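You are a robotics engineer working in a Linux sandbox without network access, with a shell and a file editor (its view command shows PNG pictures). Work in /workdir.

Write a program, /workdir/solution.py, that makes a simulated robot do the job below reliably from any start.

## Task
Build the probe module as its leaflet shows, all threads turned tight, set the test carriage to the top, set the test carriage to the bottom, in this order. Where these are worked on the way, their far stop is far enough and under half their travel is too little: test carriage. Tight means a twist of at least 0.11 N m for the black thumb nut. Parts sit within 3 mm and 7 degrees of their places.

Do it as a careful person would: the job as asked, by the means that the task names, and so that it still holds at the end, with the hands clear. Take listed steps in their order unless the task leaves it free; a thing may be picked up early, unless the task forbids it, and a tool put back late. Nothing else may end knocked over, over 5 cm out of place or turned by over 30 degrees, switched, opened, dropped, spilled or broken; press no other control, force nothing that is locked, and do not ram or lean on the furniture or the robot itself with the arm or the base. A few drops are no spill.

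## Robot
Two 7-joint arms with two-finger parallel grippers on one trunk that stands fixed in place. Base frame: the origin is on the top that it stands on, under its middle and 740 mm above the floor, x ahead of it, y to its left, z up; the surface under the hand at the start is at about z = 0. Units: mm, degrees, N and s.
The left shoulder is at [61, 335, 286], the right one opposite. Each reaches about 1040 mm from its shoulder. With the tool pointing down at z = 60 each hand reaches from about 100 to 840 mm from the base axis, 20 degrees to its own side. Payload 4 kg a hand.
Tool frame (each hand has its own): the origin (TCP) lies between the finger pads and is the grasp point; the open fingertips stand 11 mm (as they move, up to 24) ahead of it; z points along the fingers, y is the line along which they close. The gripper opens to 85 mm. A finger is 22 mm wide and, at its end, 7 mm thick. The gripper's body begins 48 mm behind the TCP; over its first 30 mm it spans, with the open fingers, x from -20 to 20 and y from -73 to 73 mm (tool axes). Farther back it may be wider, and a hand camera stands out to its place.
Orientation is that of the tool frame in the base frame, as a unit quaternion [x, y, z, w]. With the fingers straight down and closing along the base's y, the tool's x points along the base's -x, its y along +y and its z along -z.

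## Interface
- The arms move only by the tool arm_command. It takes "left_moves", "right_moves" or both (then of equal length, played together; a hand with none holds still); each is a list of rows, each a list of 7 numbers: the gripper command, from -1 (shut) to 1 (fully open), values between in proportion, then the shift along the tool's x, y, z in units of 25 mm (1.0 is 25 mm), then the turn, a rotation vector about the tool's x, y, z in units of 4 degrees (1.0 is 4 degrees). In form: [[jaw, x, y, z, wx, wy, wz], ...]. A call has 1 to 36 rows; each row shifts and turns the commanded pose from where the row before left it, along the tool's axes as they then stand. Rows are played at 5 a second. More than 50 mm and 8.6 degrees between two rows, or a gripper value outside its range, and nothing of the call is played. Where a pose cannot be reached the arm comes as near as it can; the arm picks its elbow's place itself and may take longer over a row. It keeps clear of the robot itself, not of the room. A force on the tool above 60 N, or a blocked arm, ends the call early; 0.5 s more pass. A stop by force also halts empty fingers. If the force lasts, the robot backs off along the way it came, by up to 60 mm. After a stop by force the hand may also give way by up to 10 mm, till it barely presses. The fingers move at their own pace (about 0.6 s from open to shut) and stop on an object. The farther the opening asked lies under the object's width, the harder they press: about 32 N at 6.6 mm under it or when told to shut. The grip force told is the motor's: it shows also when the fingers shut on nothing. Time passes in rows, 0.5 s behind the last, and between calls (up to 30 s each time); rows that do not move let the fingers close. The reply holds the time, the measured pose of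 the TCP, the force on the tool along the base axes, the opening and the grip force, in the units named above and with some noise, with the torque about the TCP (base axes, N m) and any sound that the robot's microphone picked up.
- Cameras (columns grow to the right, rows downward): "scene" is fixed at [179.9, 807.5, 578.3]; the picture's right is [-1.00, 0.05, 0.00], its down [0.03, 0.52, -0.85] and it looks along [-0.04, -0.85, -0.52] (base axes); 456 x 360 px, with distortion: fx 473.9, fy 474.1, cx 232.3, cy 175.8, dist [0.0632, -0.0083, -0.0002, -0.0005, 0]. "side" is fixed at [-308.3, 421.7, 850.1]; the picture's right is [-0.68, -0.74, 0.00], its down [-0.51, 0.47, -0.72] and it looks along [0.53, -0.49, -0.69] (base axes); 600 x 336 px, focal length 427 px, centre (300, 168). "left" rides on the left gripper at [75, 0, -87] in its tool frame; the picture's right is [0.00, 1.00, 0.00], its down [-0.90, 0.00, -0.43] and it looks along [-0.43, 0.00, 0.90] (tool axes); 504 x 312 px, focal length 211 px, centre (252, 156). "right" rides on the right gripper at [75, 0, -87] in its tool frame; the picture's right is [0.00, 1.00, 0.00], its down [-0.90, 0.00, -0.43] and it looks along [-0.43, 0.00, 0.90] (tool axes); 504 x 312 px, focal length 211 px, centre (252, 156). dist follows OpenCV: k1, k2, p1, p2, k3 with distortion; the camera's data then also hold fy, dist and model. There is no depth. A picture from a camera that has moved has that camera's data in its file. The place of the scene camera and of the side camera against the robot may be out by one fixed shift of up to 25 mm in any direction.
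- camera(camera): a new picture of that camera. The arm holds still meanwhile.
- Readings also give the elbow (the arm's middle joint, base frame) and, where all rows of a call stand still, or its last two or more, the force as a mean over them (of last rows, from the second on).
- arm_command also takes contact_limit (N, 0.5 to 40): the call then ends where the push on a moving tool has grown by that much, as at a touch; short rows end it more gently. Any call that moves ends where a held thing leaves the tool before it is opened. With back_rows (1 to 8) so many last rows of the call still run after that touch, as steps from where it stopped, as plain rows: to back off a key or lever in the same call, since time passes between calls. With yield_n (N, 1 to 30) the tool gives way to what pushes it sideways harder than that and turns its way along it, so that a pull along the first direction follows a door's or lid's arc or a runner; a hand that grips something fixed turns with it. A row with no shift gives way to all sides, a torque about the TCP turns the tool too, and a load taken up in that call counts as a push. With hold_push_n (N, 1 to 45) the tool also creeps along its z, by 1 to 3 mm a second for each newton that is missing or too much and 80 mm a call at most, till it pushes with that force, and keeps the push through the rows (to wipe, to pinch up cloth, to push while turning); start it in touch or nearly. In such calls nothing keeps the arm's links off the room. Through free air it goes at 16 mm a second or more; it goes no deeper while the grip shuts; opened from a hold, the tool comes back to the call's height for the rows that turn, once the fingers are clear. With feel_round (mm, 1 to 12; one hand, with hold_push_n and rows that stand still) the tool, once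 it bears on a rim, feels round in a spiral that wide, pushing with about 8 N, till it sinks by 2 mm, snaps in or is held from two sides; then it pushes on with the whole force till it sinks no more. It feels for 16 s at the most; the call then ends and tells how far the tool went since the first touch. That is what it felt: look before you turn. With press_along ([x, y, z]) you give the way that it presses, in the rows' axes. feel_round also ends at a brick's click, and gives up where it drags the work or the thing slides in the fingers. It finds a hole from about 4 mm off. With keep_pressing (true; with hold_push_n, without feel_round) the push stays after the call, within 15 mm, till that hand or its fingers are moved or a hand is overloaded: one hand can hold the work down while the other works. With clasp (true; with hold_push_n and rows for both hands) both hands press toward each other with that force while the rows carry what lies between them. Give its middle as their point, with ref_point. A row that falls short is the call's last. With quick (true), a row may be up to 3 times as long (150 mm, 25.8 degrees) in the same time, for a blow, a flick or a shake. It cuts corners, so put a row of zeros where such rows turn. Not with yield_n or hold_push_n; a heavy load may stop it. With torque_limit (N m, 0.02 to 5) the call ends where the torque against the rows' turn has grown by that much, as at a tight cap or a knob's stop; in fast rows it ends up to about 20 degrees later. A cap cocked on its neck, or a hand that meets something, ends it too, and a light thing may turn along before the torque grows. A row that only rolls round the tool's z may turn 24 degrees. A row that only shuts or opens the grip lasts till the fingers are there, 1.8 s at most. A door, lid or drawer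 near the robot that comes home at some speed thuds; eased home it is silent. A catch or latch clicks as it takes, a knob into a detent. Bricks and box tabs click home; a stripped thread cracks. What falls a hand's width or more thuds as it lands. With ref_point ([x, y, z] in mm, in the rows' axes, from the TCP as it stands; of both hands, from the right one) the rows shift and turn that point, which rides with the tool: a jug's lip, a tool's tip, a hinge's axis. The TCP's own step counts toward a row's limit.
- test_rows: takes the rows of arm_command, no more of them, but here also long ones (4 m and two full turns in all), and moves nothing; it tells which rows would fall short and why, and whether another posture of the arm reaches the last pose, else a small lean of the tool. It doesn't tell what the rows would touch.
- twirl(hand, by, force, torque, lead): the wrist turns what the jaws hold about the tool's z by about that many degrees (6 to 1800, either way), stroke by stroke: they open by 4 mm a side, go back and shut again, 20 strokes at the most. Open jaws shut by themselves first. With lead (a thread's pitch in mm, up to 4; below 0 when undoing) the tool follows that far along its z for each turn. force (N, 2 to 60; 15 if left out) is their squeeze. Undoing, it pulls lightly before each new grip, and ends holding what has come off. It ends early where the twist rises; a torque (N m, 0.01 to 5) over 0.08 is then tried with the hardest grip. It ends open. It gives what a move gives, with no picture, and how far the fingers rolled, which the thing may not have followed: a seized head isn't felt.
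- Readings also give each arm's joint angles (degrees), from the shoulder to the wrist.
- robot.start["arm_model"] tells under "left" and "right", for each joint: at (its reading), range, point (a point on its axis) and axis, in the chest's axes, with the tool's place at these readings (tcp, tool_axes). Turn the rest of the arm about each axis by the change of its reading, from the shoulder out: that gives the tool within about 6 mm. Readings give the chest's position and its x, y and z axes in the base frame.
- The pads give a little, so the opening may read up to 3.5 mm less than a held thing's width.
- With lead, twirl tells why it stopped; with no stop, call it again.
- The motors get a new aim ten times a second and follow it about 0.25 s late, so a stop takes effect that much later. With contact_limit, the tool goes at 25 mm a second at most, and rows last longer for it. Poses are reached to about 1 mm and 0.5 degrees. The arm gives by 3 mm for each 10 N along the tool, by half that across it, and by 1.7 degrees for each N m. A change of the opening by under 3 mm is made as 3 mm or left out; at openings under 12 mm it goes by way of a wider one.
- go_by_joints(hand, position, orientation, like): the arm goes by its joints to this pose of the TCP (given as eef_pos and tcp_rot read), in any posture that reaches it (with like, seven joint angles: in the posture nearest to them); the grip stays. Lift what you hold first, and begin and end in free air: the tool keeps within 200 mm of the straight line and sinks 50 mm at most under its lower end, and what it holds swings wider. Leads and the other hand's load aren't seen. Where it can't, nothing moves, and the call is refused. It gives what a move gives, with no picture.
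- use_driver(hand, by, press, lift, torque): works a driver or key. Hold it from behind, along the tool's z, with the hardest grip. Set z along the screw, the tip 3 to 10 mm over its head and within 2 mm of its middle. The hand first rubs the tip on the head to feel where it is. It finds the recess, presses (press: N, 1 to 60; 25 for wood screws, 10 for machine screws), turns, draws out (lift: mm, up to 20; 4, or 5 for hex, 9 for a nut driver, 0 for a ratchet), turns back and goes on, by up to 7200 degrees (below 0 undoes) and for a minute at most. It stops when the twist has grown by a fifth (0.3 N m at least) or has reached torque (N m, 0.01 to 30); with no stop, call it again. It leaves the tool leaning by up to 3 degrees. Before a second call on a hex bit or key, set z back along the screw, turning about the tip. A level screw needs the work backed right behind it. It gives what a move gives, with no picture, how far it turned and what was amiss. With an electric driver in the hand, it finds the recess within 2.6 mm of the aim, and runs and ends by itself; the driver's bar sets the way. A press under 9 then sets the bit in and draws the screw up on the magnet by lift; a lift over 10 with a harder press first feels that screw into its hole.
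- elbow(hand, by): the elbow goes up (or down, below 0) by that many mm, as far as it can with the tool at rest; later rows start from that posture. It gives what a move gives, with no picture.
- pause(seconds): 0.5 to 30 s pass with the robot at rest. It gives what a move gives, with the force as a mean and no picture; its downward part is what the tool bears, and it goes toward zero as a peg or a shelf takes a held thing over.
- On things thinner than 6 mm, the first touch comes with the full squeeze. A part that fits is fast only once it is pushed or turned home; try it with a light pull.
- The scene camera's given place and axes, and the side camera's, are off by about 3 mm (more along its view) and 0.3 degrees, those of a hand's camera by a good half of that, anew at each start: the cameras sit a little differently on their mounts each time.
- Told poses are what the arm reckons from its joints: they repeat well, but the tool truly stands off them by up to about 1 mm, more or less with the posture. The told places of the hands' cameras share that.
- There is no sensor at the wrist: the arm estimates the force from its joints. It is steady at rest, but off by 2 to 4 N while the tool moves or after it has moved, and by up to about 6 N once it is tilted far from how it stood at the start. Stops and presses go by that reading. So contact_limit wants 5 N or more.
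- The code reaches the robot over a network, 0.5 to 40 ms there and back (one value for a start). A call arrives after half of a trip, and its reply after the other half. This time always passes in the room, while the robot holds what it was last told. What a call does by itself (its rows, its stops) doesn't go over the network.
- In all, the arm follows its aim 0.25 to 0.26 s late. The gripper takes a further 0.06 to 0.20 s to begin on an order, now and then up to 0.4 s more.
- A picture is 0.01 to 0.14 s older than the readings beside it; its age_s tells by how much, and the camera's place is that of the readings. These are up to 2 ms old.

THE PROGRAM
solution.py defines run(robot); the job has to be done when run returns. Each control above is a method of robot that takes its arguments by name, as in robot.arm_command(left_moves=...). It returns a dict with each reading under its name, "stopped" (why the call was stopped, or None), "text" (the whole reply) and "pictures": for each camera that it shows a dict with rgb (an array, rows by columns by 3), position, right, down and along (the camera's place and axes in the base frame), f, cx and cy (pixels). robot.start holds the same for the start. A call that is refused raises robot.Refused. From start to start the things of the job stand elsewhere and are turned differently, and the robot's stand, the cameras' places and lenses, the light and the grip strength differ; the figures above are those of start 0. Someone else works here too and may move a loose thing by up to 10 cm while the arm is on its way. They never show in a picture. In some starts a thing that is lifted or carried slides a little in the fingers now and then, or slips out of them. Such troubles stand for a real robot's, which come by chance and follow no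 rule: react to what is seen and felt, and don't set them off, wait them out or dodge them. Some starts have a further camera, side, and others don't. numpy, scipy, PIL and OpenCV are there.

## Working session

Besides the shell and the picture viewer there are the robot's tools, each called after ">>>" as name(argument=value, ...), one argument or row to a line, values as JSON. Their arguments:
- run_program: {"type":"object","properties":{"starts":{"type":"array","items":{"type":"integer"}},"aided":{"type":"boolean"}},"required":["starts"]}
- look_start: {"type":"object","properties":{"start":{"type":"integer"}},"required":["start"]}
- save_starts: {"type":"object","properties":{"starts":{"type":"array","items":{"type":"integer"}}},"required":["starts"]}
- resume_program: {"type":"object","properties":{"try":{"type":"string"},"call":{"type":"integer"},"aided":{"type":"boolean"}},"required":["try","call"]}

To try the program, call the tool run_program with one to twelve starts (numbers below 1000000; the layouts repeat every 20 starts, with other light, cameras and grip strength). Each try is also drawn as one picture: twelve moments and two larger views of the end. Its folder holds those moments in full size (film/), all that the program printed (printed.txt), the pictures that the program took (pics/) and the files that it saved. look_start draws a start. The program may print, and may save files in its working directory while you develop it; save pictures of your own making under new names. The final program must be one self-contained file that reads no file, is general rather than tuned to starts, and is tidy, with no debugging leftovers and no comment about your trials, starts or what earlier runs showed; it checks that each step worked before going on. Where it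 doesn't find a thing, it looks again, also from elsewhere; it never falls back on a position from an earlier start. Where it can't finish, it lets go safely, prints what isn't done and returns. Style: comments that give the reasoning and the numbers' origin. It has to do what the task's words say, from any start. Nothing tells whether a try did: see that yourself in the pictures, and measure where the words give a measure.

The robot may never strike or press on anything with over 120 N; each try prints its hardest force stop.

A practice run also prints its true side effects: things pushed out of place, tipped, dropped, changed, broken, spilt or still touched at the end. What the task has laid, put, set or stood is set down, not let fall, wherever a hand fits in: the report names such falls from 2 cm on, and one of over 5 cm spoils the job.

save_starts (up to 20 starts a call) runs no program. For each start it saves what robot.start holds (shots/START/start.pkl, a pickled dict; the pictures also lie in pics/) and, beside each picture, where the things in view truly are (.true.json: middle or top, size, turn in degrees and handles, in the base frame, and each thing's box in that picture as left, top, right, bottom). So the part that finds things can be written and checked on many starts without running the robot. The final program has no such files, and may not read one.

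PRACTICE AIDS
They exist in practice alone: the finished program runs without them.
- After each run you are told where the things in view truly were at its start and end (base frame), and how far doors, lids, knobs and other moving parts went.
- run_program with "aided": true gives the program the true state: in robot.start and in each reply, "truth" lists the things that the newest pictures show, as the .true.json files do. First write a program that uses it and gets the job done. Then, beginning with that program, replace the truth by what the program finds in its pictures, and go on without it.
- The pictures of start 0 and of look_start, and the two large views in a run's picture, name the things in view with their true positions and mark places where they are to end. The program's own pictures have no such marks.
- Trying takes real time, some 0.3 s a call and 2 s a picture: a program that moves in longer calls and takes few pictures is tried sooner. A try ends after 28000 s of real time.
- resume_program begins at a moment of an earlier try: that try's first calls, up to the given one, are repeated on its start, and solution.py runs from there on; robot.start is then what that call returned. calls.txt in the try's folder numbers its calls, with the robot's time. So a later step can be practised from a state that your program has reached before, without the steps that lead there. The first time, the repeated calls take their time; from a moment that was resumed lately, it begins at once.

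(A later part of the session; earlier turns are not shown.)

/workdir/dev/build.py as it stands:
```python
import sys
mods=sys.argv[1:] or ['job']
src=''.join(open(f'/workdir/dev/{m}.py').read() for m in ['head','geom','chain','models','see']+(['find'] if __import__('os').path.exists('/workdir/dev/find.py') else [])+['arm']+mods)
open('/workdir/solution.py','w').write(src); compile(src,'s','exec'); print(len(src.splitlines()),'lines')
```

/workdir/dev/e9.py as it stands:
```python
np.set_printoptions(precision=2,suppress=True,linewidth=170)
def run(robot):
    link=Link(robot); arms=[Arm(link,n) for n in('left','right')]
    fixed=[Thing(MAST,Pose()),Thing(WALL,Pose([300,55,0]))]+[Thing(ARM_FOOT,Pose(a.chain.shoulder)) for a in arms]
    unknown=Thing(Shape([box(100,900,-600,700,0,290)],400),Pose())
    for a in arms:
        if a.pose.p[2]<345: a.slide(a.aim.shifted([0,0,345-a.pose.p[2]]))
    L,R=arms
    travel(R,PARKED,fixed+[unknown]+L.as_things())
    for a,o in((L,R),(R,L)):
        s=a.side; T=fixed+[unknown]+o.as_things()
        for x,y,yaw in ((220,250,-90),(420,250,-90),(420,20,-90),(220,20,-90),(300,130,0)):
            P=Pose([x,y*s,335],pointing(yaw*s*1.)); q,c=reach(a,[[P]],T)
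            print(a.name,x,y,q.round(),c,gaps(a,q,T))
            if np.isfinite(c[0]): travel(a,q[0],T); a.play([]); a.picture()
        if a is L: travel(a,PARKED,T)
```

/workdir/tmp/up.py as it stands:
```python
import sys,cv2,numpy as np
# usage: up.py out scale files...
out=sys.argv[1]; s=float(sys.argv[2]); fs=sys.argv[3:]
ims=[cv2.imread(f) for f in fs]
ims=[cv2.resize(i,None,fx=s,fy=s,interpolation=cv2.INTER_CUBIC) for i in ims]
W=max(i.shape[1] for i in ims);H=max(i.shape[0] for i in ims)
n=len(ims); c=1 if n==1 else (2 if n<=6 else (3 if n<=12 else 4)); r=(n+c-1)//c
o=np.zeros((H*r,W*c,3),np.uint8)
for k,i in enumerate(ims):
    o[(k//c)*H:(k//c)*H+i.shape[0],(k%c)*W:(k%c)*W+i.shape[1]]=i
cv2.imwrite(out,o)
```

>>> run_program(
  starts=[0,1,2,3,4,5,6,7,8,9,10,11],
)

```text
start 0: the program ran to its end; ended at 82 s after 32 calls; force stops 0; side effects: none; picture: runs/018_start0/film.png
truly, at the start (base frame, mm): brass guide bush middle [92.0, 116.0, 10.0], turned -79.0 degrees; red probe plunger middle [244.0, 233.0, 28.0], turned -174.0 degrees; blue coil spring middle [250.0, 306.0, 17.0], turned 58.0 degrees; green sensor board middle [382.0, 229.0, 20.0], turned -67.0 degrees; small square motor middle [163.0, -124.0, 21.0], turned 91.0 degrees; spacer tube middle [135.0, -43.0, 29.0], turned -44.0 degrees; spacer tube middle [163.0, -208.0, 29.0], turned 21.0 degrees; white module cover middle [230.0, -303.0, 30.0], turned 149.0 degrees; yellow encoder wheel middle [302.0, -105.0, 6.0], turned 110.0 degrees; black thumb nut middle [355.0, 86.0, 7.0], turned 80.0 degrees; black thumb nut middle [300.0, -56.0, 7.0], turned -7.0 degrees; test carriage middle [365.0, 53.0, 63.0], slid to 0.0 (shut 0.0, open 150.0); probe module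 leaflet middle [584.0, -199.0, 133.0], turned -89.0 degrees; wooden parts holder middle [341.0, 212.0, 12.0], turned -67.0 degrees; purple motor driver middle [355.0, 355.0, 13.0], turned -90.0 degrees; yellow fuse module middle [285.0, 355.0, 14.0], turned -90.0 degrees
truly, at the end (base frame, mm): brass guide bush middle [92.0, 116.0, 10.0], turned -79.0 degrees; red probe plunger middle [244.0, 233.0, 28.0], turned -174.0 degrees; blue coil spring middle [250.0, 306.0, 17.0], turned 58.0 degrees; green sensor board middle [382.0, 229.0, 20.0], turned -67.0 degrees; small square motor middle [163.0, -124.0, 21.0], turned 91.0 degrees; spacer tube middle [135.0, -43.0, 29.0], turned -44.0 degrees; spacer tube middle [163.0, -208.0, 29.0], turned 21.0 degrees; white module cover middle [230.0, -303.0, 30.0], turned 149.0 degrees; yellow encoder wheel middle [302.0, -105.0, 6.0], turned 110.0 degrees; black thumb nut middle [355.0, 86.0, 7.0], turned 80.0 degrees; black thumb nut middle [300.0, -56.0, 7.0], turned -7.0 degrees; test carriage middle [365.0, 53.0, 63.0], slid to 0.0 (shut 0.0, open 150.0); probe module leaflet middle [584.0, -199.0, 133.0], turned -89.0 degrees
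truly, parts that move: test carriage slides from 0 (shut) to 150 (open) mm: 0 at the start, 0 to 0 on the way, 0 at the end
left 220 250 [[  28.  -18.    1.  116.    0.   83. -117.]] [6.43] [30.]
left 420 250 [[  13.    8.    0.   92.   -0.   79. -102.]] [0.66] [30.]
left 420 20 [[  41.   23.    0.   73.   -0.   85. -131.]] [0.72] [30.]
left 220 20 [[  63.    6.    0.   96.   -0.   79. -152.]] [0.57] [30.]
left 300 130 [[ 40.   1.   1. 101.  -0.  79. 140.]] [7.34] [30.]
right 220 250 [[  -5.  -20.  -19.  115.   -6.   83. -102.]] [6.56] [30.]
right 420 250 [[  13.    8.    0.   92.   -0.   79. -102.]] [0.69] [30.]
right 420 20 [[  41.   23.    0.   73.   -0.   85. -131.]] [0.71] [30.]
right 220 20 [[  63.    5.    0.   96.   -0.   79. -152.]] [0.58] [30.]
right 300 130 [[ 40.   1.   0. 101.  -0.  79. 140.]] [7.33] [30.]

start 1: the program ran to its end; ended at 97 s after 36 calls; force stops 0; side effects: none; picture: runs/018_start1/film.png
truly, at the start (base frame, mm): brass guide bush middle [239.0, 24.0, 10.0], turned -48.0 degrees; red probe plunger middle [418.0, 224.0, 8.0], turned 24.0 degrees; blue coil spring middle [281.0, -69.0, 17.0], turned 147.0 degrees; green sensor board middle [440.0, 289.0, 20.0], turned -60.0 degrees; small square motor middle [133.0, -237.0, 21.0], turned 45.0 degrees; spacer tube middle [96.0, -11.0, 29.0], turned 24.0 degrees; spacer tube middle [385.0, -290.0, 29.0], turned 171.0 degrees; white module cover middle [389.0, -74.0, 30.0], turned 41.0 degrees; yellow encoder wheel middle [319.0, -198.0, 6.0], turned 79.0 degrees; black thumb nut middle [164.0, 25.0, 7.0], turned -146.0 degrees; black thumb nut middle [256.0, -200.0, 7.0], turned 62.0 degrees; test carriage middle [415.0, 53.0, 63.0], slid to 0.0 (shut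 0.0, open 150.0); probe module leaflet middle [622.0, -206.0, 133.0], turned -92.0 degrees; wooden parts holder middle [402.0, 267.0, 12.0], turned -60.0 degrees
truly, at the end (base frame, mm): brass guide bush middle [239.0, 24.0, 10.0], turned -48.0 degrees; red probe plunger middle [418.0, 224.0, 8.0], turned 24.0 degrees; blue coil spring middle [281.0, -69.0, 17.0], turned 147.0 degrees; green sensor board middle [440.0, 289.0, 20.0], turned -60.0 degrees; small square motor middle [133.0, -237.0, 21.0], turned 45.0 degrees; spacer tube middle [96.0, -11.0, 29.0], turned 24.0 degrees; spacer tube middle [385.0, -290.0, 29.0], turned 171.0 degrees; white module cover middle [389.0, -74.0, 30.0], turned 41.0 degrees; yellow encoder wheel middle [319.0, -198.0, 6.0], turned 79.0 degrees; black thumb nut middle [164.0, 25.0, 7.0], turned -146.0 degrees; black thumb nut middle [256.0, -200.0, 7.0], turned 62.0 degrees; test carriage middle [415.0, 53.0, 63.0], slid to 0.0 (shut 0.0, open 150.0); probe module leaflet middle [622.0, -206.0, 133.0], turned -92.0 degrees
truly, parts that move: test carriage slides from 0 (shut) to 150 (open) mm: 0 at the start, 0 to 0 on the way, 0 at the end
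left 220 250 [[  28.  -18.    1.  116.    0.   83. -117.]] [6.48] [30.]
left 420 250 [[  13.    8.    0.   92.   -0.   79. -102.]] [0.66] [30.]
left 420 20 [[  41.   23.    0.   73.   -0.   85. -131.]] [0.71] [30.]
left 220 20 [[  63.    5.    0.   96.   -0.   79. -152.]] [0.57] [30.]
left 300 130 [[ 40.   1.   1. 101.  -0.  79. 140.]] [7.34] [30.]
right 220 250 [[  -7.  -20.  -20.  115.   -7.   84. -101.]] [6.53] [30.]
right 420 250 [[  12.    8.   -0.   92.    0.   79. -102.]] [0.71] [30.]
right 420 20 [[  41.   23.   -0.   73.    0.   85. -131.]] [0.72] [30.]
right 220 20 [[  62.    6.   -0.   96.    0.   79. -153.]] [0.59] [30.]
right 300 130 [[ 39.   1.  -0. 101.   0.  79. 140.]] [7.34] [30.]

start 2: the program ran to its end; ended at 84 s after 34 calls; force stops 0; side effects: none; picture: runs/018_start2/film.png
truly, at the start (base frame, mm): brass guide bush middle [384.0, 149.0, 10.0], turned -132.0 degrees; red probe plunger middle [281.0, -59.0, 28.0], turned 57.0 degrees; blue coil spring middle [196.0, 52.0, 17.0], turned -17.0 degrees; green sensor board middle [226.0, 201.0, 20.0], turned -108.0 degrees; small square motor middle [215.0, -34.0, 21.0], turned -106.0 degrees; spacer tube middle [41.0, -217.0, 29.0], turned 134.0 degrees; spacer tube middle [286.0, -107.0, 29.0], turned 178.0 degrees; white module cover middle [224.0, -238.0, 30.0], turned -32.0 degrees; yellow encoder wheel middle [131.0, -4.0, 6.0], turned -171.0 degrees; black thumb nut middle [326.0, -111.0, 7.0], turned -139.0 degrees; black thumb nut middle [203.0, -119.0, 7.0], turned 2.0 degrees; test carriage middle [315.0, 3.0, 63.0], slid to 0.0 (shut 0.0, open 150.0); probe module leaflet middle [509.0, -263.0, 133.0], turned -96.0 degrees; purple motor driver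 middle [305.0, 305.0, 13.0], turned -90.0 degrees; yellow fuse module middle [235.0, 305.0, 14.0], turned -90.0 degrees; purple motor driver middle [305.0, 370.0, 13.0], turned -90.0 degrees
truly, at the end (base frame, mm): brass guide bush middle [384.0, 149.0, 10.0], turned -132.0 degrees; red probe plunger middle [281.0, -59.0, 28.0], turned 57.0 degrees; blue coil spring middle [196.0, 52.0, 17.0], turned -17.0 degrees; green sensor board middle [226.0, 201.0, 20.0], turned -108.0 degrees; small square motor middle [215.0, -34.0, 21.0], turned -106.0 degrees; spacer tube middle [41.0, -217.0, 29.0], turned 134.0 degrees; spacer tube middle [286.0, -107.0, 29.0], turned 178.0 degrees; white module cover middle [224.0, -238.0, 30.0], turned -32.0 degrees; yellow encoder wheel middle [131.0, -4.0, 6.0], turned -171.0 degrees; black thumb nut middle [326.0, -111.0, 7.0], turned -139.0 degrees; black thumb nut middle [203.0, -119.0, 7.0], turned 2.0 degrees; test carriage middle [315.0, 3.0, 63.0], slid to 0.0 (shut 0.0, open 150.0); probe module leaflet middle [509.0, -263.0, 133.0], turned -96.0 degrees
truly, parts that move: test carriage slides from 0 (shut) to 150 (open) mm: 0 at the start, 0 to 0 on the way, 0 at the end
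left 220 250 [[  28.  -18.    1.  116.    0.   83. -117.]] [6.57] [30.]
left 420 250 [[  13.    8.    0.   92.   -0.   79. -102.]] [0.66] [30.]
left 420 20 [[  41.   23.    0.   73.   -0.   85. -131.]] [0.72] [30.]
left 220 20 [[  63.    5.    0.   96.   -0.   79. -152.]] [0.57] [30.]
left 300 130 [[ 40.   1.   0. 101.  -0.  79. 140.]] [7.34] [30.]
right 220 250 [[  -5.  -20.  -19.  115.   -6.   83. -102.]] [6.57] [30.]
right 420 250 [[  13.    8.    0.   92.   -0.   79. -102.]] [0.7] [30.]
right 420 20 [[  41.   23.    0.   73.   -0.   85. -131.]] [0.72] [30.]
right 220 20 [[  63.    6.    0.   96.   -0.   79. -152.]] [0.57] [30.]
right 300 130 [[ 40.   1.   0. 101.  -0.  79. 140.]] [7.34] [30.]

start 3: the program ran to its end; ended at 96 s after 35 calls; force stops 0; side effects: none; picture: runs/018_start3/film.png
truly, at the start (base frame, mm): brass guide bush middle [186.0, -92.0, 10.0], turned -36.0 degrees; red probe plunger middle [485.0, 178.0, 28.0], turned -114.0 degrees; blue coil spring middle [184.0, 121.0, 17.0], turned -140.0 degrees; green sensor board middle [358.0, 55.0, 20.0], turned -120.0 degrees; small square motor middle [389.0, -124.0, 21.0], turned -58.0 degrees; spacer tube middle [385.0, -256.0, 29.0], turned 150.0 degrees; spacer tube middle [449.0, -136.0, 29.0], turned -46.0 degrees; white module cover middle [280.0, -243.0, 30.0], turned 85.0 degrees; yellow encoder wheel middle [319.0, -353.0, 6.0], turned -88.0 degrees; black thumb nut middle [461.0, -188.0, 7.0], turned 107.0 degrees; black thumb nut middle [281.0, -37.0, 7.0], turned -116.0 degrees; test carriage middle [415.0, 3.0, 63.0], slid to 0.0 (shut 0.0, open 150.0); probe module leaflet middle [626.0, -267.0, 133.0], turned -90.0 degrees; wooden parts holder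 middle [320.0, 77.0, 12.0], turned -120.0 degrees; purple motor driver middle [405.0, 305.0, 13.0], turned -90.0 degrees; yellow fuse module middle [335.0, 305.0, 14.0], turned -90.0 degrees
truly, at the end (base frame, mm): brass guide bush middle [186.0, -92.0, 10.0], turned -36.0 degrees; red probe plunger middle [485.0, 178.0, 28.0], turned -114.0 degrees; blue coil spring middle [184.0, 121.0, 17.0], turned -140.0 degrees; green sensor board middle [358.0, 55.0, 20.0], turned -120.0 degrees; small square motor middle [389.0, -124.0, 21.0], turned -58.0 degrees; spacer tube middle [385.0, -256.0, 29.0], turned 150.0 degrees; spacer tube middle [449.0, -136.0, 29.0], turned -46.0 degrees; white module cover middle [280.0, -243.0, 30.0], turned 85.0 degrees; yellow encoder wheel middle [319.0, -353.0, 6.0], turned -88.0 degrees; black thumb nut middle [461.0, -188.0, 7.0], turned 107.0 degrees; black thumb nut middle [281.0, -37.0, 7.0], turned -116.0 degrees; test carriage middle [415.0, 3.0, 63.0], slid to 0.0 (shut 0.0, open 150.0); wooden parts holder middle [320.0, 77.0, 12.0], turned -120.0 degrees; probe module leaflet middle [626.0, -267.0, 133.0], turned -90.0 degrees
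truly, parts that move: test carriage slides from 0 (shut) to 150 (open) mm: 0 at the start, 0 to 0 on the way, 0 at the end
left 220 250 [[  28.  -18.    1.  116.    0.   83. -117.]] [6.48] [30.]
left 420 250 [[  13.    8.    0.   92.   -0.   79. -102.]] [0.66] [30.]
left 420 20 [[  41.   23.    0.   73.   -0.   85. -131.]] [0.71] [30.]
left 220 20 [[  63.    5.    0.   96.   -0.   79. -152.]] [0.58] [30.]
left 300 130 [[ 40.   1.   1. 101.  -0.  79. 140.]] [7.33] [30.]
right 220 250 [[  -7.  -20.  -20.  115.   -7.   84. -101.]] [6.54] [30.]
right 420 250 [[  12.    8.   -0.   92.    0.   79. -102.]] [0.7] [30.]
right 420 20 [[  41.   23.   -0.   73.    0.   85. -131.]] [0.73] [30.]
right 220 20 [[  62.    6.   -0.   96.    0.   79. -152.]] [0.58] [30.]
right 300 130 [[ 39.   1.  -0. 101.  -0.  79. 140.]] [7.34] [30.]

start 4: the program ran to its end; ended at 95 s after 35 calls; force stops 0; side effects: none; picture: runs/018_start4/film.png
truly, at the start (base frame, mm): brass guide bush middle [180.0, -82.0, 10.0], turned 43.0 degrees; red probe plunger middle [345.0, 105.0, 28.0], turned 58.0 degrees; blue coil spring middle [441.0, -137.0, 17.0], turned 126.0 degrees; green sensor board middle [369.0, 226.0, 20.0], turned -105.0 degrees; small square motor middle [284.0, -253.0, 21.0], turned 1.0 degrees; spacer tube middle [235.0, -245.0, 29.0], turned -131.0 degrees; spacer tube middle [154.0, -39.0, 29.0], turned -121.0 degrees; white module cover middle [350.0, -34.0, 30.0], turned 118.0 degrees; yellow encoder wheel middle [448.0, -236.0, 6.0], turned -14.0 degrees; black thumb nut middle [345.0, -174.0, 7.0], turned -72.0 degrees; black thumb nut middle [325.0, -282.0, 7.0], turned 92.0 degrees; test carriage middle [415.0, 53.0, 63.0], slid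 to 0.0 (shut 0.0, open 150.0); probe module leaflet middle [626.0, -217.0, 133.0], turned -90.0 degrees
truly, at the end (base frame, mm): brass guide bush middle [180.0, -82.0, 10.0], turned 43.0 degrees; red probe plunger middle [345.0, 105.0, 28.0], turned 58.0 degrees; blue coil spring middle [441.0, -137.0, 17.0], turned 126.0 degrees; green sensor board middle [369.0, 226.0, 20.0], turned -105.0 degrees; small square motor middle [284.0, -253.0, 21.0], turned 1.0 degrees; spacer tube middle [235.0, -245.0, 29.0], turned -131.0 degrees; spacer tube middle [154.0, -39.0, 29.0], turned -121.0 degrees; white module cover middle [350.0, -34.0, 30.0], turned 118.0 degrees; yellow encoder wheel middle [448.0, -236.0, 6.0], turned -14.0 degrees; black thumb nut middle [345.0, -174.0, 7.0], turned -72.0 degrees; black thumb nut middle [325.0, -282.0, 7.0], turned 92.0 degrees; test carriage middle [415.0, 53.0, 63.0], slid to 0.0 (shut 0.0, open 150.0); probe module leaflet middle [626.0, -217.0, 133.0], turned -90.0 degrees
truly, parts that move: test carriage slides from 0 (shut) to 150 (open) mm: 0 at the start, 0 to 0 on the way, 0 at the end
left 220 250 [[  28.  -18.    1.  116.    0.   83. -117.]] [6.52] [30.]
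left 420 250 [[  13.    8.    0.   92.   -0.   79. -102.]] [0.66] [30.]
left 420 20 [[  41.   23.    0.   73.   -0.   85. -131.]] [0.71] [30.]
left 220 20 [[  63.    5.    0.   96.   -0.   79. -152.]] [0.58] [30.]
left 300 130 [[ 40.   1.   1. 101.  -0.  79. 140.]] [7.33] [30.]
right 220 250 [[  -7.  -20.  -20.  115.   -7.   84. -101.]] [6.55] [30.]
right 420 250 [[  12.    8.   -0.   92.    0.   79. -102.]] [0.71] [30.]
right 420 20 [[  41.   23.   -0.   73.    0.   85. -131.]] [0.74] [30.]
right 220 20 [[  62.    6.   -0.   96.    0.   79. -152.]] [0.58] [30.]
right 300 130 [[ 39.   1.  -0. 101.   0.  79. 140.]] [7.35] [30.]

start 5: the program ran to its end; ended at 82 s after 33 calls; force stops 0; side effects: none; picture: runs/018_start5/film.png
truly, at the start (base frame, mm): brass guide bush middle [238.0, 208.0, 10.0], turned -152.0 degrees; red probe plunger middle [413.0, 191.0, 28.0], turned 146.0 degrees; blue coil spring middle [375.0, 192.0, 17.0], turned 54.0 degrees; green sensor board middle [184.0, 135.0, 20.0], turned -78.0 degrees; small square motor middle [113.0, 32.0, 21.0], turned 48.0 degrees; spacer tube middle [364.0, 3.0, 29.0], turned -172.0 degrees; spacer tube middle [374.0, -64.0, 29.0], turned 31.0 degrees; white module cover middle [268.0, -171.0, 30.0], turned -78.0 degrees; yellow encoder wheel middle [252.0, 60.0, 6.0], turned 43.0 degrees; black thumb nut middle [293.0, -299.0, 7.0], turned 18.0 degrees; black thumb nut middle [414.0, -164.0, 7.0], turned 166.0 degrees; test carriage middle [365.0, 53.0, 63.0], slid to 0.0 (shut 0.0, open 150.0); purple motor driver middle [355.0, 355.0, 13.0], turned -90.0 degrees; probe module leaflet middle [571.0, -218.0, 133.0], turned -95.0 degrees; yellow fuse module middle [285.0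, 355.0, 14.0], turned -90.0 degrees; purple motor driver middle [355.0, 420.0, 13.0], turned -90.0 degrees
truly, at the end (base frame, mm): brass guide bush middle [238.0, 208.0, 10.0], turned -152.0 degrees; red probe plunger middle [413.0, 191.0, 28.0], turned 146.0 degrees; blue coil spring middle [375.0, 192.0, 17.0], turned 54.0 degrees; green sensor board middle [184.0, 135.0, 20.0], turned -78.0 degrees; small square motor middle [113.0, 32.0, 21.0], turned 48.0 degrees; spacer tube middle [364.0, 3.0, 29.0], turned -172.0 degrees; spacer tube middle [374.0, -64.0, 29.0], turned 31.0 degrees; white module cover middle [268.0, -171.0, 30.0], turned -78.0 degrees; yellow encoder wheel middle [252.0, 60.0, 6.0], turned 43.0 degrees; black thumb nut middle [293.0, -299.0, 7.0], turned 18.0 degrees; black thumb nut middle [414.0, -164.0, 7.0], turned 166.0 degrees; test carriage middle [365.0, 53.0, 63.0], slid to 0.0 (shut 0.0, open 150.0); probe module leaflet middle [571.0, -218.0, 133.0], turned -95.0 degrees; wooden parts holder middle [141.0, 126.0, 12.0], turned -78.0 degrees
truly, parts that move: test carriage slides from 0 (shut) to 150 (open) mm: 0 at the start, 0 to 0 on the way, 0 at the end
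left 220 250 [[  27.  -18.    1.  116.    0.   83. -117.]] [6.45] [30.]
left 420 250 [[  13.    8.    0.   92.   -0.   79. -102.]] [0.66] [30.]
left 420 20 [[  41.   23.    0.   73.   -0.   85. -131.]] [0.71] [30.]
left 220 20 [[  62.    6.   -0.   95.    0.   79. -152.]] [0.57] [30.]
left 300 130 [[ 40.   1.   0. 101.  -0.  79. 140.]] [7.33] [30.]
right 220 250 [[  -4.  -20.  -19.  115.   -6.   83. -103.]] [6.57] [30.]
right 420 250 [[  13.    8.    0.   92.   -0.   79. -102.]] [0.7] [30.]
right 420 20 [[  41.   23.    0.   73.   -0.   85. -131.]] [0.72] [30.]
right 220 20 [[  63.    5.    0.   96.   -0.   79. -152.]] [0.57] [30.]
right 300 130 [[ 40.   1.   1. 101.  -0.  79. 140.]] [7.33] [30.]

start 6: the program ran to its end; ended at 82 s after 32 calls; force stops 0; side effects: none; picture: runs/018_start6/film.png
truly, at the start (base frame, mm): brass guide bush middle [408.0, 150.0, 10.0], turned -77.0 degrees; red probe plunger middle [156.0, -9.0, 28.0], turned -141.0 degrees; blue coil spring middle [279.0, 156.0, 17.0], turned -43.0 degrees; green sensor board middle [304.0, 86.0, 20.0], turned -88.0 degrees; small square motor middle [238.0, -141.0, 21.0], turned 115.0 degrees; spacer tube middle [333.0, -268.0, 29.0], turned 176.0 degrees; spacer tube middle [192.0, -62.0, 29.0], turned 163.0 degrees; white module cover middle [239.0, -314.0, 30.0], turned 11.0 degrees; yellow encoder wheel middle [276.0, -58.0, 6.0], turned 102.0 degrees; black thumb nut middle [287.0, -139.0, 7.0], turned -46.0 degrees; black thumb nut middle [75.0, -141.0, 7.0], turned -141.0 degrees; test carriage middle [365.0, 3.0, 63.0], slid to 0.0 (shut 0.0, open 150.0); probe module leaflet middle [541.0, -247.0, 133.0], turned -100.0 degrees; wooden parts holder middle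 [260.0, 84.0, 12.0], turned -88.0 degrees; purple motor driver middle [355.0, 305.0, 13.0], turned -90.0 degrees; yellow fuse module middle [285.0, 305.0, 14.0], turned -90.0 degrees
truly, at the end (base frame, mm): brass guide bush middle [408.0, 150.0, 10.0], turned -77.0 degrees; red probe plunger middle [156.0, -9.0, 28.0], turned -141.0 degrees; blue coil spring middle [279.0, 156.0, 17.0], turned -43.0 degrees; green sensor board middle [304.0, 86.0, 20.0], turned -88.0 degrees; small square motor middle [238.0, -141.0, 21.0], turned 115.0 degrees; spacer tube middle [333.0, -268.0, 29.0], turned 176.0 degrees; spacer tube middle [192.0, -62.0, 29.0], turned 163.0 degrees; white module cover middle [239.0, -314.0, 30.0], turned 11.0 degrees; yellow encoder wheel middle [276.0, -58.0, 6.0], turned 102.0 degrees; black thumb nut middle [287.0, -139.0, 7.0], turned -46.0 degrees; black thumb nut middle [75.0, -141.0, 7.0], turned -141.0 degrees; test carriage middle [365.0, 3.0, 63.0], slid to 0.0 (shut 0.0, open 150.0); probe module leaflet middle [541.0, -247.0, 133.0], turned -100.0 degrees; wooden parts holder middle [260.0, 84.0, 12.0], turned -88.0 degrees
truly, parts that move: test carriage slides from 0 (shut) to 150 (open) mm: 0 at the start, 0 to 0 on the way, 0 at the end
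left 220 250 [[  28.  -18.    1.  116.    0.   83. -117.]] [6.44] [30.]
left 420 250 [[  13.    8.    0.   92.   -0.   79. -102.]] [0.67] [30.]
left 420 20 [[  41.   23.    0.   73.   -0.   85. -131.]] [0.71] [30.]
left 220 20 [[  63.    5.    0.   96.   -0.   79. -152.]] [0.57] [30.]
left 300 130 [[ 40.   1.   1. 101.  -0.  79. 140.]] [7.34] [30.]
right 220 250 [[  -5.  -20.  -19.  115.   -6.   83. -102.]] [6.56] [30.]
right 420 250 [[  13.    8.    0.   92.   -0.   79. -102.]] [0.7] [30.]
right 420 20 [[  41.   23.    0.   73.   -0.   85. -131.]] [0.71] [30.]
right 220 20 [[  63.    6.    0.   96.   -0.   79. -152.]] [0.57] [30.]
right 300 130 [[ 40.   1.   0. 101.   0.  79. 140.]] [7.34] [30.]

start 7: the program ran to its end; ended at 82 s after 32 calls; force stops 0; side effects: none; picture: runs/018_start7/film.png
truly, at the start (base frame, mm): brass guide bush middle [194.0, -27.0, 10.0], turned 31.0 degrees; red probe plunger middle [352.0, 10.0, 28.0], turned -158.0 degrees; blue coil spring middle [340.0, -80.0, 17.0], turned -26.0 degrees; green sensor board middle [389.0, 157.0, 20.0], turned -89.0 degrees; small square motor middle [299.0, -262.0, 21.0], turned -30.0 degrees; spacer tube middle [375.0, -358.0, 29.0], turned 145.0 degrees; spacer tube middle [260.0, -16.0, 29.0], turned -172.0 degrees; white module cover middle [183.0, -183.0, 30.0], turned -154.0 degrees; yellow encoder wheel middle [418.0, -47.0, 6.0], turned 67.0 degrees; black thumb nut middle [328.0, -120.0, 7.0], turned 119.0 degrees; black thumb nut middle [287.0, -83.0, 7.0], turned -92.0 degrees; test carriage middle [415.0, 53.0, 63.0], slid to 0.0 (shut 0.0, open 150.0); probe module leaflet middle [597.0, -200.0, 133.0], turned -99.0 degrees; wooden parts holder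 middle [345.0, 156.0, 12.0], turned -89.0 degrees
truly, at the end (base frame, mm): brass guide bush middle [194.0, -27.0, 10.0], turned 31.0 degrees; red probe plunger middle [352.0, 10.0, 28.0], turned -158.0 degrees; blue coil spring middle [340.0, -80.0, 17.0], turned -26.0 degrees; green sensor board middle [389.0, 157.0, 20.0], turned -89.0 degrees; small square motor middle [299.0, -262.0, 21.0], turned -30.0 degrees; spacer tube middle [375.0, -358.0, 29.0], turned 145.0 degrees; spacer tube middle [260.0, -16.0, 29.0], turned -172.0 degrees; white module cover middle [183.0, -183.0, 30.0], turned -154.0 degrees; yellow encoder wheel middle [418.0, -47.0, 6.0], turned 67.0 degrees; black thumb nut middle [328.0, -120.0, 7.0], turned 119.0 degrees; black thumb nut middle [287.0, -83.0, 7.0], turned -92.0 degrees; test carriage middle [415.0, 53.0, 63.0], slid to 0.0 (shut 0.0, open 150.0); probe module leaflet middle [597.0, -200.0, 133.0], turned -99.0 degrees; wooden parts holder middle [345.0, 156.0, 12.0], turned -89.0 degrees
truly, parts that move: test carriage slides from 0 (shut) to 150 (open) mm: 0 at the start, 0 to 0 on the way, 0 at the end
left 220 250 [[  28.  -18.    1.  116.    0.   83. -117.]] [6.56] [30.]
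left 420 250 [[  13.    8.    0.   92.   -0.   79. -102.]] [0.66] [30.]
left 420 20 [[  41.   23.    0.   73.   -0.   85. -131.]] [0.71] [30.]
left 220 20 [[  63.    5.    0.   96.   -0.   79. -152.]] [0.57] [30.]
left 300 130 [[ 40.   1.   1. 101.  -0.  79. 140.]] [7.32] [30.]
right 220 250 [[  -4.  -20.  -18.  115.   -6.   83. -103.]] [6.57] [30.]
right 420 250 [[  13.    8.    0.   92.   -0.   79. -102.]] [0.7] [30.]
right 420 20 [[  41.   23.    0.   73.   -0.   85. -131.]] [0.72] [30.]
right 220 20 [[  63.    5.    0.   96.   -0.   79. -152.]] [0.57] [30.]
right 300 130 [[ 40.   1.   1. 101.  -0.  79. 140.]] [7.33] [30.]

start 8: the program ran to its end; ended at 84 s after 32 calls; force stops 0; side effects: none; picture: runs/018_start8/film.png
truly, at the start (base frame, mm): brass guide bush middle [172.0, 154.0, 10.0], turned 176.0 degrees; red probe plunger middle [516.0, 96.0, 28.0], turned -96.0 degrees; blue coil spring middle [305.0, 46.0, 17.0], turned 162.0 degrees; green sensor board middle [382.0, 120.0, 20.0], turned -83.0 degrees; small square motor middle [239.0, 22.0, 21.0], turned -49.0 degrees; spacer tube middle [325.0, -172.0, 29.0], turned 9.0 degrees; spacer tube middle [156.0, -38.0, 29.0], turned -38.0 degrees; white module cover middle [322.0, -297.0, 30.0], turned -119.0 degrees; yellow encoder wheel middle [454.0, 173.0, 6.0], turned 62.0 degrees; black thumb nut middle [255.0, -149.0, 7.0], turned -159.0 degrees; black thumb nut middle [442.0, -98.0, 7.0], turned -169.0 degrees; test carriage middle [415.0, 3.0, 63.0], slid to 0.0 (shut 0.0, open 150.0); purple motor driver middle [405.0, 305.0, 13.0], turned -90.0 degrees; wooden parts holder middle [339.0, 115.0, 12.0], turned -83.0 degrees; yellow fuse module middle [335.0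, 305.0, 14.0], turned -90.0 degrees; purple motor driver middle [405.0, 370.0, 13.0], turned -90.0 degrees
truly, at the end (base frame, mm): brass guide bush middle [172.0, 154.0, 10.0], turned 176.0 degrees; red probe plunger middle [516.0, 96.0, 28.0], turned -96.0 degrees; blue coil spring middle [305.0, 46.0, 17.0], turned 162.0 degrees; green sensor board middle [382.0, 120.0, 20.0], turned -83.0 degrees; small square motor middle [239.0, 22.0, 21.0], turned -49.0 degrees; spacer tube middle [325.0, -172.0, 29.0], turned 9.0 degrees; spacer tube middle [156.0, -38.0, 29.0], turned -38.0 degrees; white module cover middle [322.0, -297.0, 30.0], turned -119.0 degrees; yellow encoder wheel middle [454.0, 173.0, 6.0], turned 62.0 degrees; black thumb nut middle [255.0, -149.0, 7.0], turned -159.0 degrees; black thumb nut middle [442.0, -98.0, 7.0], turned -169.0 degrees; test carriage middle [415.0, 3.0, 63.0], slid to 0.0 (shut 0.0, open 150.0); wooden parts holder middle [339.0, 115.0, 12.0], turned -83.0 degrees; probe module leaflet middle [615.0, -240.0, 133.0], turned -96.0 degrees
truly, parts that move: test carriage slides from 0 (shut) to 150 (open) mm: 0 at the start, 0 to 0 on the way, 0 at the end
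left 220 250 [[  28.  -18.    1.  116.    0.   83. -117.]] [6.7] [30.]
left 420 250 [[  13.    8.    0.   92.   -0.   79. -102.]] [0.67] [30.]
left 420 20 [[  41.   23.    0.   73.   -0.   85. -131.]] [0.71] [30.]
left 220 20 [[  63.    5.    0.   96.   -0.   79. -152.]] [0.57] [30.]
left 300 130 [[ 40.   1.   0. 101.  -0.  79. 140.]] [7.33] [30.]
right 220 250 [[  -4.  -20.  -19.  115.   -6.   83. -103.]] [6.58] [30.]
right 420 250 [[  13.    8.    0.   92.   -0.   79. -102.]] [0.7] [30.]
right 420 20 [[  41.   23.    0.   73.   -0.   85. -131.]] [0.71] [30.]
right 220 20 [[  63.    6.    0.   96.   -0.   79. -152.]] [0.57] [30.]
right 300 130 [[ 40.   1.   1. 101.  -0.  79. 140.]] [7.33] [30.]

start 9: the program ran to its end; ended at 97 s after 34 calls; force stops 0; side effects: none; picture: runs/018_start9/film.png
truly, at the start (base frame, mm): brass guide bush middle [308.0, -257.0, 10.0], turned 102.0 degrees; red probe plunger middle [280.0, 101.0, 28.0], turned 70.0 degrees; blue coil spring middle [200.0, 122.0, 17.0], turned -152.0 degrees; green sensor board middle [346.0, 176.0, 20.0], turned -88.0 degrees; small square motor middle [95.0, 144.0, 21.0], turned 65.0 degrees; spacer tube middle [242.0, 29.0, 29.0], turned 5.0 degrees; spacer tube middle [346.0, 11.0, 29.0], turned -25.0 degrees; white module cover middle [382.0, -107.0, 30.0], turned -37.0 degrees; yellow encoder wheel middle [300.0, -310.0, 6.0], turned 108.0 degrees; black thumb nut middle [427.0, -243.0, 7.0], turned 174.0 degrees; black thumb nut middle [172.0, -132.0, 7.0], turned 85.0 degrees; test carriage middle [415.0, 53.0, 63.0], slid to 0.0 (shut 0.0, open 150.0); probe module leaflet middle [601.0, -197.0, 133.0], turned -97.0 degrees; wooden parts holder middle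 [302.0, 174.0, 12.0], turned -88.0 degrees
truly, at the end (base frame, mm): brass guide bush middle [308.0, -257.0, 10.0], turned 102.0 degrees; red probe plunger middle [280.0, 101.0, 28.0], turned 70.0 degrees; blue coil spring middle [200.0, 122.0, 17.0], turned -152.0 degrees; green sensor board middle [346.0, 176.0, 20.0], turned -88.0 degrees; small square motor middle [95.0, 144.0, 21.0], turned 65.0 degrees; spacer tube middle [242.0, 29.0, 29.0], turned 5.0 degrees; spacer tube middle [346.0, 11.0, 29.0], turned -25.0 degrees; white module cover middle [382.0, -107.0, 30.0], turned -37.0 degrees; yellow encoder wheel middle [300.0, -310.0, 6.0], turned 108.0 degrees; black thumb nut middle [427.0, -243.0, 7.0], turned 174.0 degrees; black thumb nut middle [172.0, -132.0, 7.0], turned 85.0 degrees; test carriage middle [415.0, 53.0, 63.0], slid to 0.0 (shut 0.0, open 150.0); probe module leaflet middle [601.0, -197.0, 133.0], turned -97.0 degrees; wooden parts holder middle [302.0, 174.0, 12.0], turned -88.0 degrees
truly, parts that move: test carriage slides from 0 (shut) to 150 (open) mm: 0 at the start, 0 to 0 on the way, 0 at the end
left 220 250 [[  28.  -18.    1.  116.    0.   83. -117.]] [6.48] [30.]
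left 420 250 [[  13.    8.    0.   92.   -0.   79. -102.]] [0.67] [30.]
left 420 20 [[  41.   23.    0.   73.   -0.   85. -131.]] [0.72] [30.]
left 220 20 [[  63.    5.    0.   96.   -0.   79. -152.]] [0.57] [30.]
left 300 130 [[ 40.   1.   1. 101.  -0.  79. 140.]] [7.33] [30.]
right 220 250 [[  -7.  -20.  -20.  115.   -7.   84. -101.]] [6.55] [30.]
right 420 250 [[  12.    8.   -0.   92.    0.   79. -102.]] [0.7] [30.]
right 420 20 [[  41.   23.   -0.   73.    0.   85. -131.]] [0.72] [30.]
right 220 20 [[  62.    6.   -0.   96.    0.   79. -153.]] [0.57] [30.]
right 300 130 [[ 39.   1.  -0. 101.   0.  79. 140.]] [7.34] [30.]

start 10: the program ran to its end; ended at 83 s after 33 calls; force stops 0; side effects: none; picture: runs/018_start10/film.png
truly, at the start (base frame, mm): brass guide bush middle [462.0, 151.0, 10.0], turned -166.0 degrees; red probe plunger middle [214.0, 277.0, 28.0], turned -95.0 degrees; blue coil spring middle [201.0, 78.0, 17.0], turned 51.0 degrees; green sensor board middle [396.0, 179.0, 20.0], turned -98.0 degrees; small square motor middle [319.0, -117.0, 21.0], turned -122.0 degrees; spacer tube middle [364.0, -199.0, 29.0], turned 146.0 degrees; spacer tube middle [336.0, -61.0, 29.0], turned 146.0 degrees; white module cover middle [127.0, -148.0, 30.0], turned 60.0 degrees; yellow encoder wheel middle [304.0, 118.0, 6.0], turned -125.0 degrees; black thumb nut middle [465.0, -62.0, 7.0], turned -174.0 degrees; black thumb nut middle [285.0, -243.0, 7.0], turned -43.0 degrees; test carriage middle [415.0, 53.0, 63.0], slid to 0.0 (shut 0.0, open 150.0); probe module leaflet middle [630.0, -221.0, 133.0], turned -90.0 degrees; wooden parts holder middle [353.0, 185.0, 12.0], turned -98.0 degrees; purple motor driver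 middle [405.0, 355.0, 13.0], turned -90.0 degrees; yellow fuse module middle [335.0, 355.0, 14.0], turned -90.0 degrees
truly, at the end (base frame, mm): brass guide bush middle [462.0, 151.0, 10.0], turned -166.0 degrees; red probe plunger middle [214.0, 277.0, 28.0], turned -95.0 degrees; blue coil spring middle [201.0, 78.0, 17.0], turned 51.0 degrees; green sensor board middle [396.0, 179.0, 20.0], turned -98.0 degrees; small square motor middle [319.0, -117.0, 21.0], turned -122.0 degrees; spacer tube middle [364.0, -199.0, 29.0], turned 146.0 degrees; spacer tube middle [336.0, -61.0, 29.0], turned 146.0 degrees; white module cover middle [127.0, -148.0, 30.0], turned 60.0 degrees; yellow encoder wheel middle [304.0, 118.0, 6.0], turned -125.0 degrees; black thumb nut middle [465.0, -62.0, 7.0], turned -174.0 degrees; black thumb nut middle [285.0, -243.0, 7.0], turned -43.0 degrees; test carriage middle [415.0, 53.0, 63.0], slid to 0.0 (shut 0.0, open 150.0); probe module leaflet middle [630.0, -221.0, 133.0], turned -90.0 degrees
truly, parts that move: test carriage slides from 0 (shut) to 150 (open) mm: 0 at the start, 0 to 0 on the way, 0 at the end
left 220 250 [[  28.  -18.    1.  116.    0.   83. -117.]] [6.57] [30.]
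left 420 250 [[  13.    8.    0.   92.   -0.   79. -102.]] [0.67] [30.]
left 420 20 [[  41.   23.    0.   73.   -0.   85. -131.]] [0.71] [30.]
left 220 20 [[  63.    6.    0.   96.   -0.   79. -152.]] [0.57] [30.]
left 300 130 [[ 40.   1.   0. 101.  -0.  79. 140.]] [7.34] [30.]
right 220 250 [[  -5.  -20.  -19.  115.   -6.   83. -103.]] [6.57] [30.]
right 420 250 [[  13.    8.    0.   92.   -0.   79. -102.]] [0.7] [30.]
right 420 20 [[  41.   23.    0.   73.   -0.   85. -131.]] [0.7] [30.]
right 220 20 [[  63.    5.    0.   96.   -0.   79. -152.]] [0.58] [30.]
right 300 130 [[ 40.   1.   0. 101.  -0.  79. 140.]] [7.34] [30.]

start 11: the program ran to its end; ended at 82 s after 32 calls; force stops 0; side effects: none; picture: runs/018_start11/film.png
truly, at the start (base frame, mm): brass guide bush middle [283.0, -69.0, 10.0], turned -114.0 degrees; red probe plunger middle [101.0, 9.0, 28.0], turned 6.0 degrees; blue coil spring middle [153.0, 47.0, 17.0], turned -73.0 degrees; green sensor board middle [327.0, 262.0, 20.0], turned -94.0 degrees; small square motor middle [310.0, -259.0, 21.0], turned -84.0 degrees; spacer tube middle [253.0, 209.0, 29.0], turned 160.0 degrees; spacer tube middle [295.0, -115.0, 29.0], turned 141.0 degrees; white module cover middle [409.0, 198.0, 30.0], turned -151.0 degrees; yellow encoder wheel middle [125.0, 216.0, 6.0], turned -152.0 degrees; black thumb nut middle [175.0, -37.0, 7.0], turned -154.0 degrees; black thumb nut middle [358.0, -47.0, 7.0], turned -15.0 degrees; test carriage middle [365.0, 53.0, 63.0], slid to 0.0 (shut 0.0, open 150.0); probe module leaflet middle [544.0, -188.0, 133.0], turned -101.0 degrees; wooden parts holder middle [283.0, 266.0, 12.0], turned -94.0 degrees; purple motor driver middle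 [355.0, 355.0, 13.0], turned -90.0 degrees; yellow fuse module middle [285.0, 355.0, 14.0], turned -90.0 degrees
truly, at the end (base frame, mm): brass guide bush middle [283.0, -69.0, 10.0], turned -114.0 degrees; red probe plunger middle [101.0, 9.0, 28.0], turned 6.0 degrees; blue coil spring middle [153.0, 47.0, 17.0], turned -73.0 degrees; green sensor board middle [327.0, 262.0, 20.0], turned -94.0 degrees; small square motor middle [310.0, -259.0, 21.0], turned -84.0 degrees; spacer tube middle [253.0, 209.0, 29.0], turned 160.0 degrees; spacer tube middle [295.0, -115.0, 29.0], turned 141.0 degrees; white module cover middle [409.0, 198.0, 30.0], turned -151.0 degrees; yellow encoder wheel middle [125.0, 216.0, 6.0], turned -152.0 degrees; black thumb nut middle [175.0, -37.0, 7.0], turned -154.0 degrees; black thumb nut middle [358.0, -47.0, 7.0], turned -15.0 degrees; test carriage middle [365.0, 53.0, 63.0], slid to 0.0 (shut 0.0, open 150.0); probe module leaflet middle [544.0, -188.0, 133.0], turned -101.0 degrees
truly, parts that move: test carriage slides from 0 (shut) to 150 (open) mm: 0 at the start, 0 to 0 on the way, 0 at the end
left 220 250 [[  28.  -18.    1.  116.    0.   83. -117.]] [6.44] [30.]
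left 420 250 [[  13.    8.    0.   92.   -0.   79. -102.]] [0.66] [30.]
left 420 20 [[  41.   23.    0.   73.   -0.   85. -131.]] [0.7] [30.]
left 220 20 [[  63.    5.    0.   96.   -0.   79. -152.]] [0.58] [30.]
left 300 130 [[ 40.   1.   1. 101.  -0.  79. 140.]] [7.33] [30.]
right 220 250 [[  -4.  -20.  -18.  115.   -6.   83. -103.]] [6.57] [30.]
right 420 250 [[  13.    8.    0.   92.   -0.   79. -102.]] [0.7] [30.]
right 420 20 [[  41.   23.    0.   73.   -0.   85. -131.]] [0.71] [30.]
right 220 20 [[  63.    6.    0.   96.   -0.   79. -152.]] [0.57] [30.]
right 300 130 [[ 40.   1.   1. 101.  -0.  79. 140.]] [7.34] [30.]
```

```bash
cd /workdir && sed -i '/print(a.name/d' dev/e9.py && python dev/build.py e9 && python tmp/up.py tmp/a.png 1 $(ls runs/018_start5/pics/*.png | grep -v -E "scene|side")
```

```text
800 lines
```

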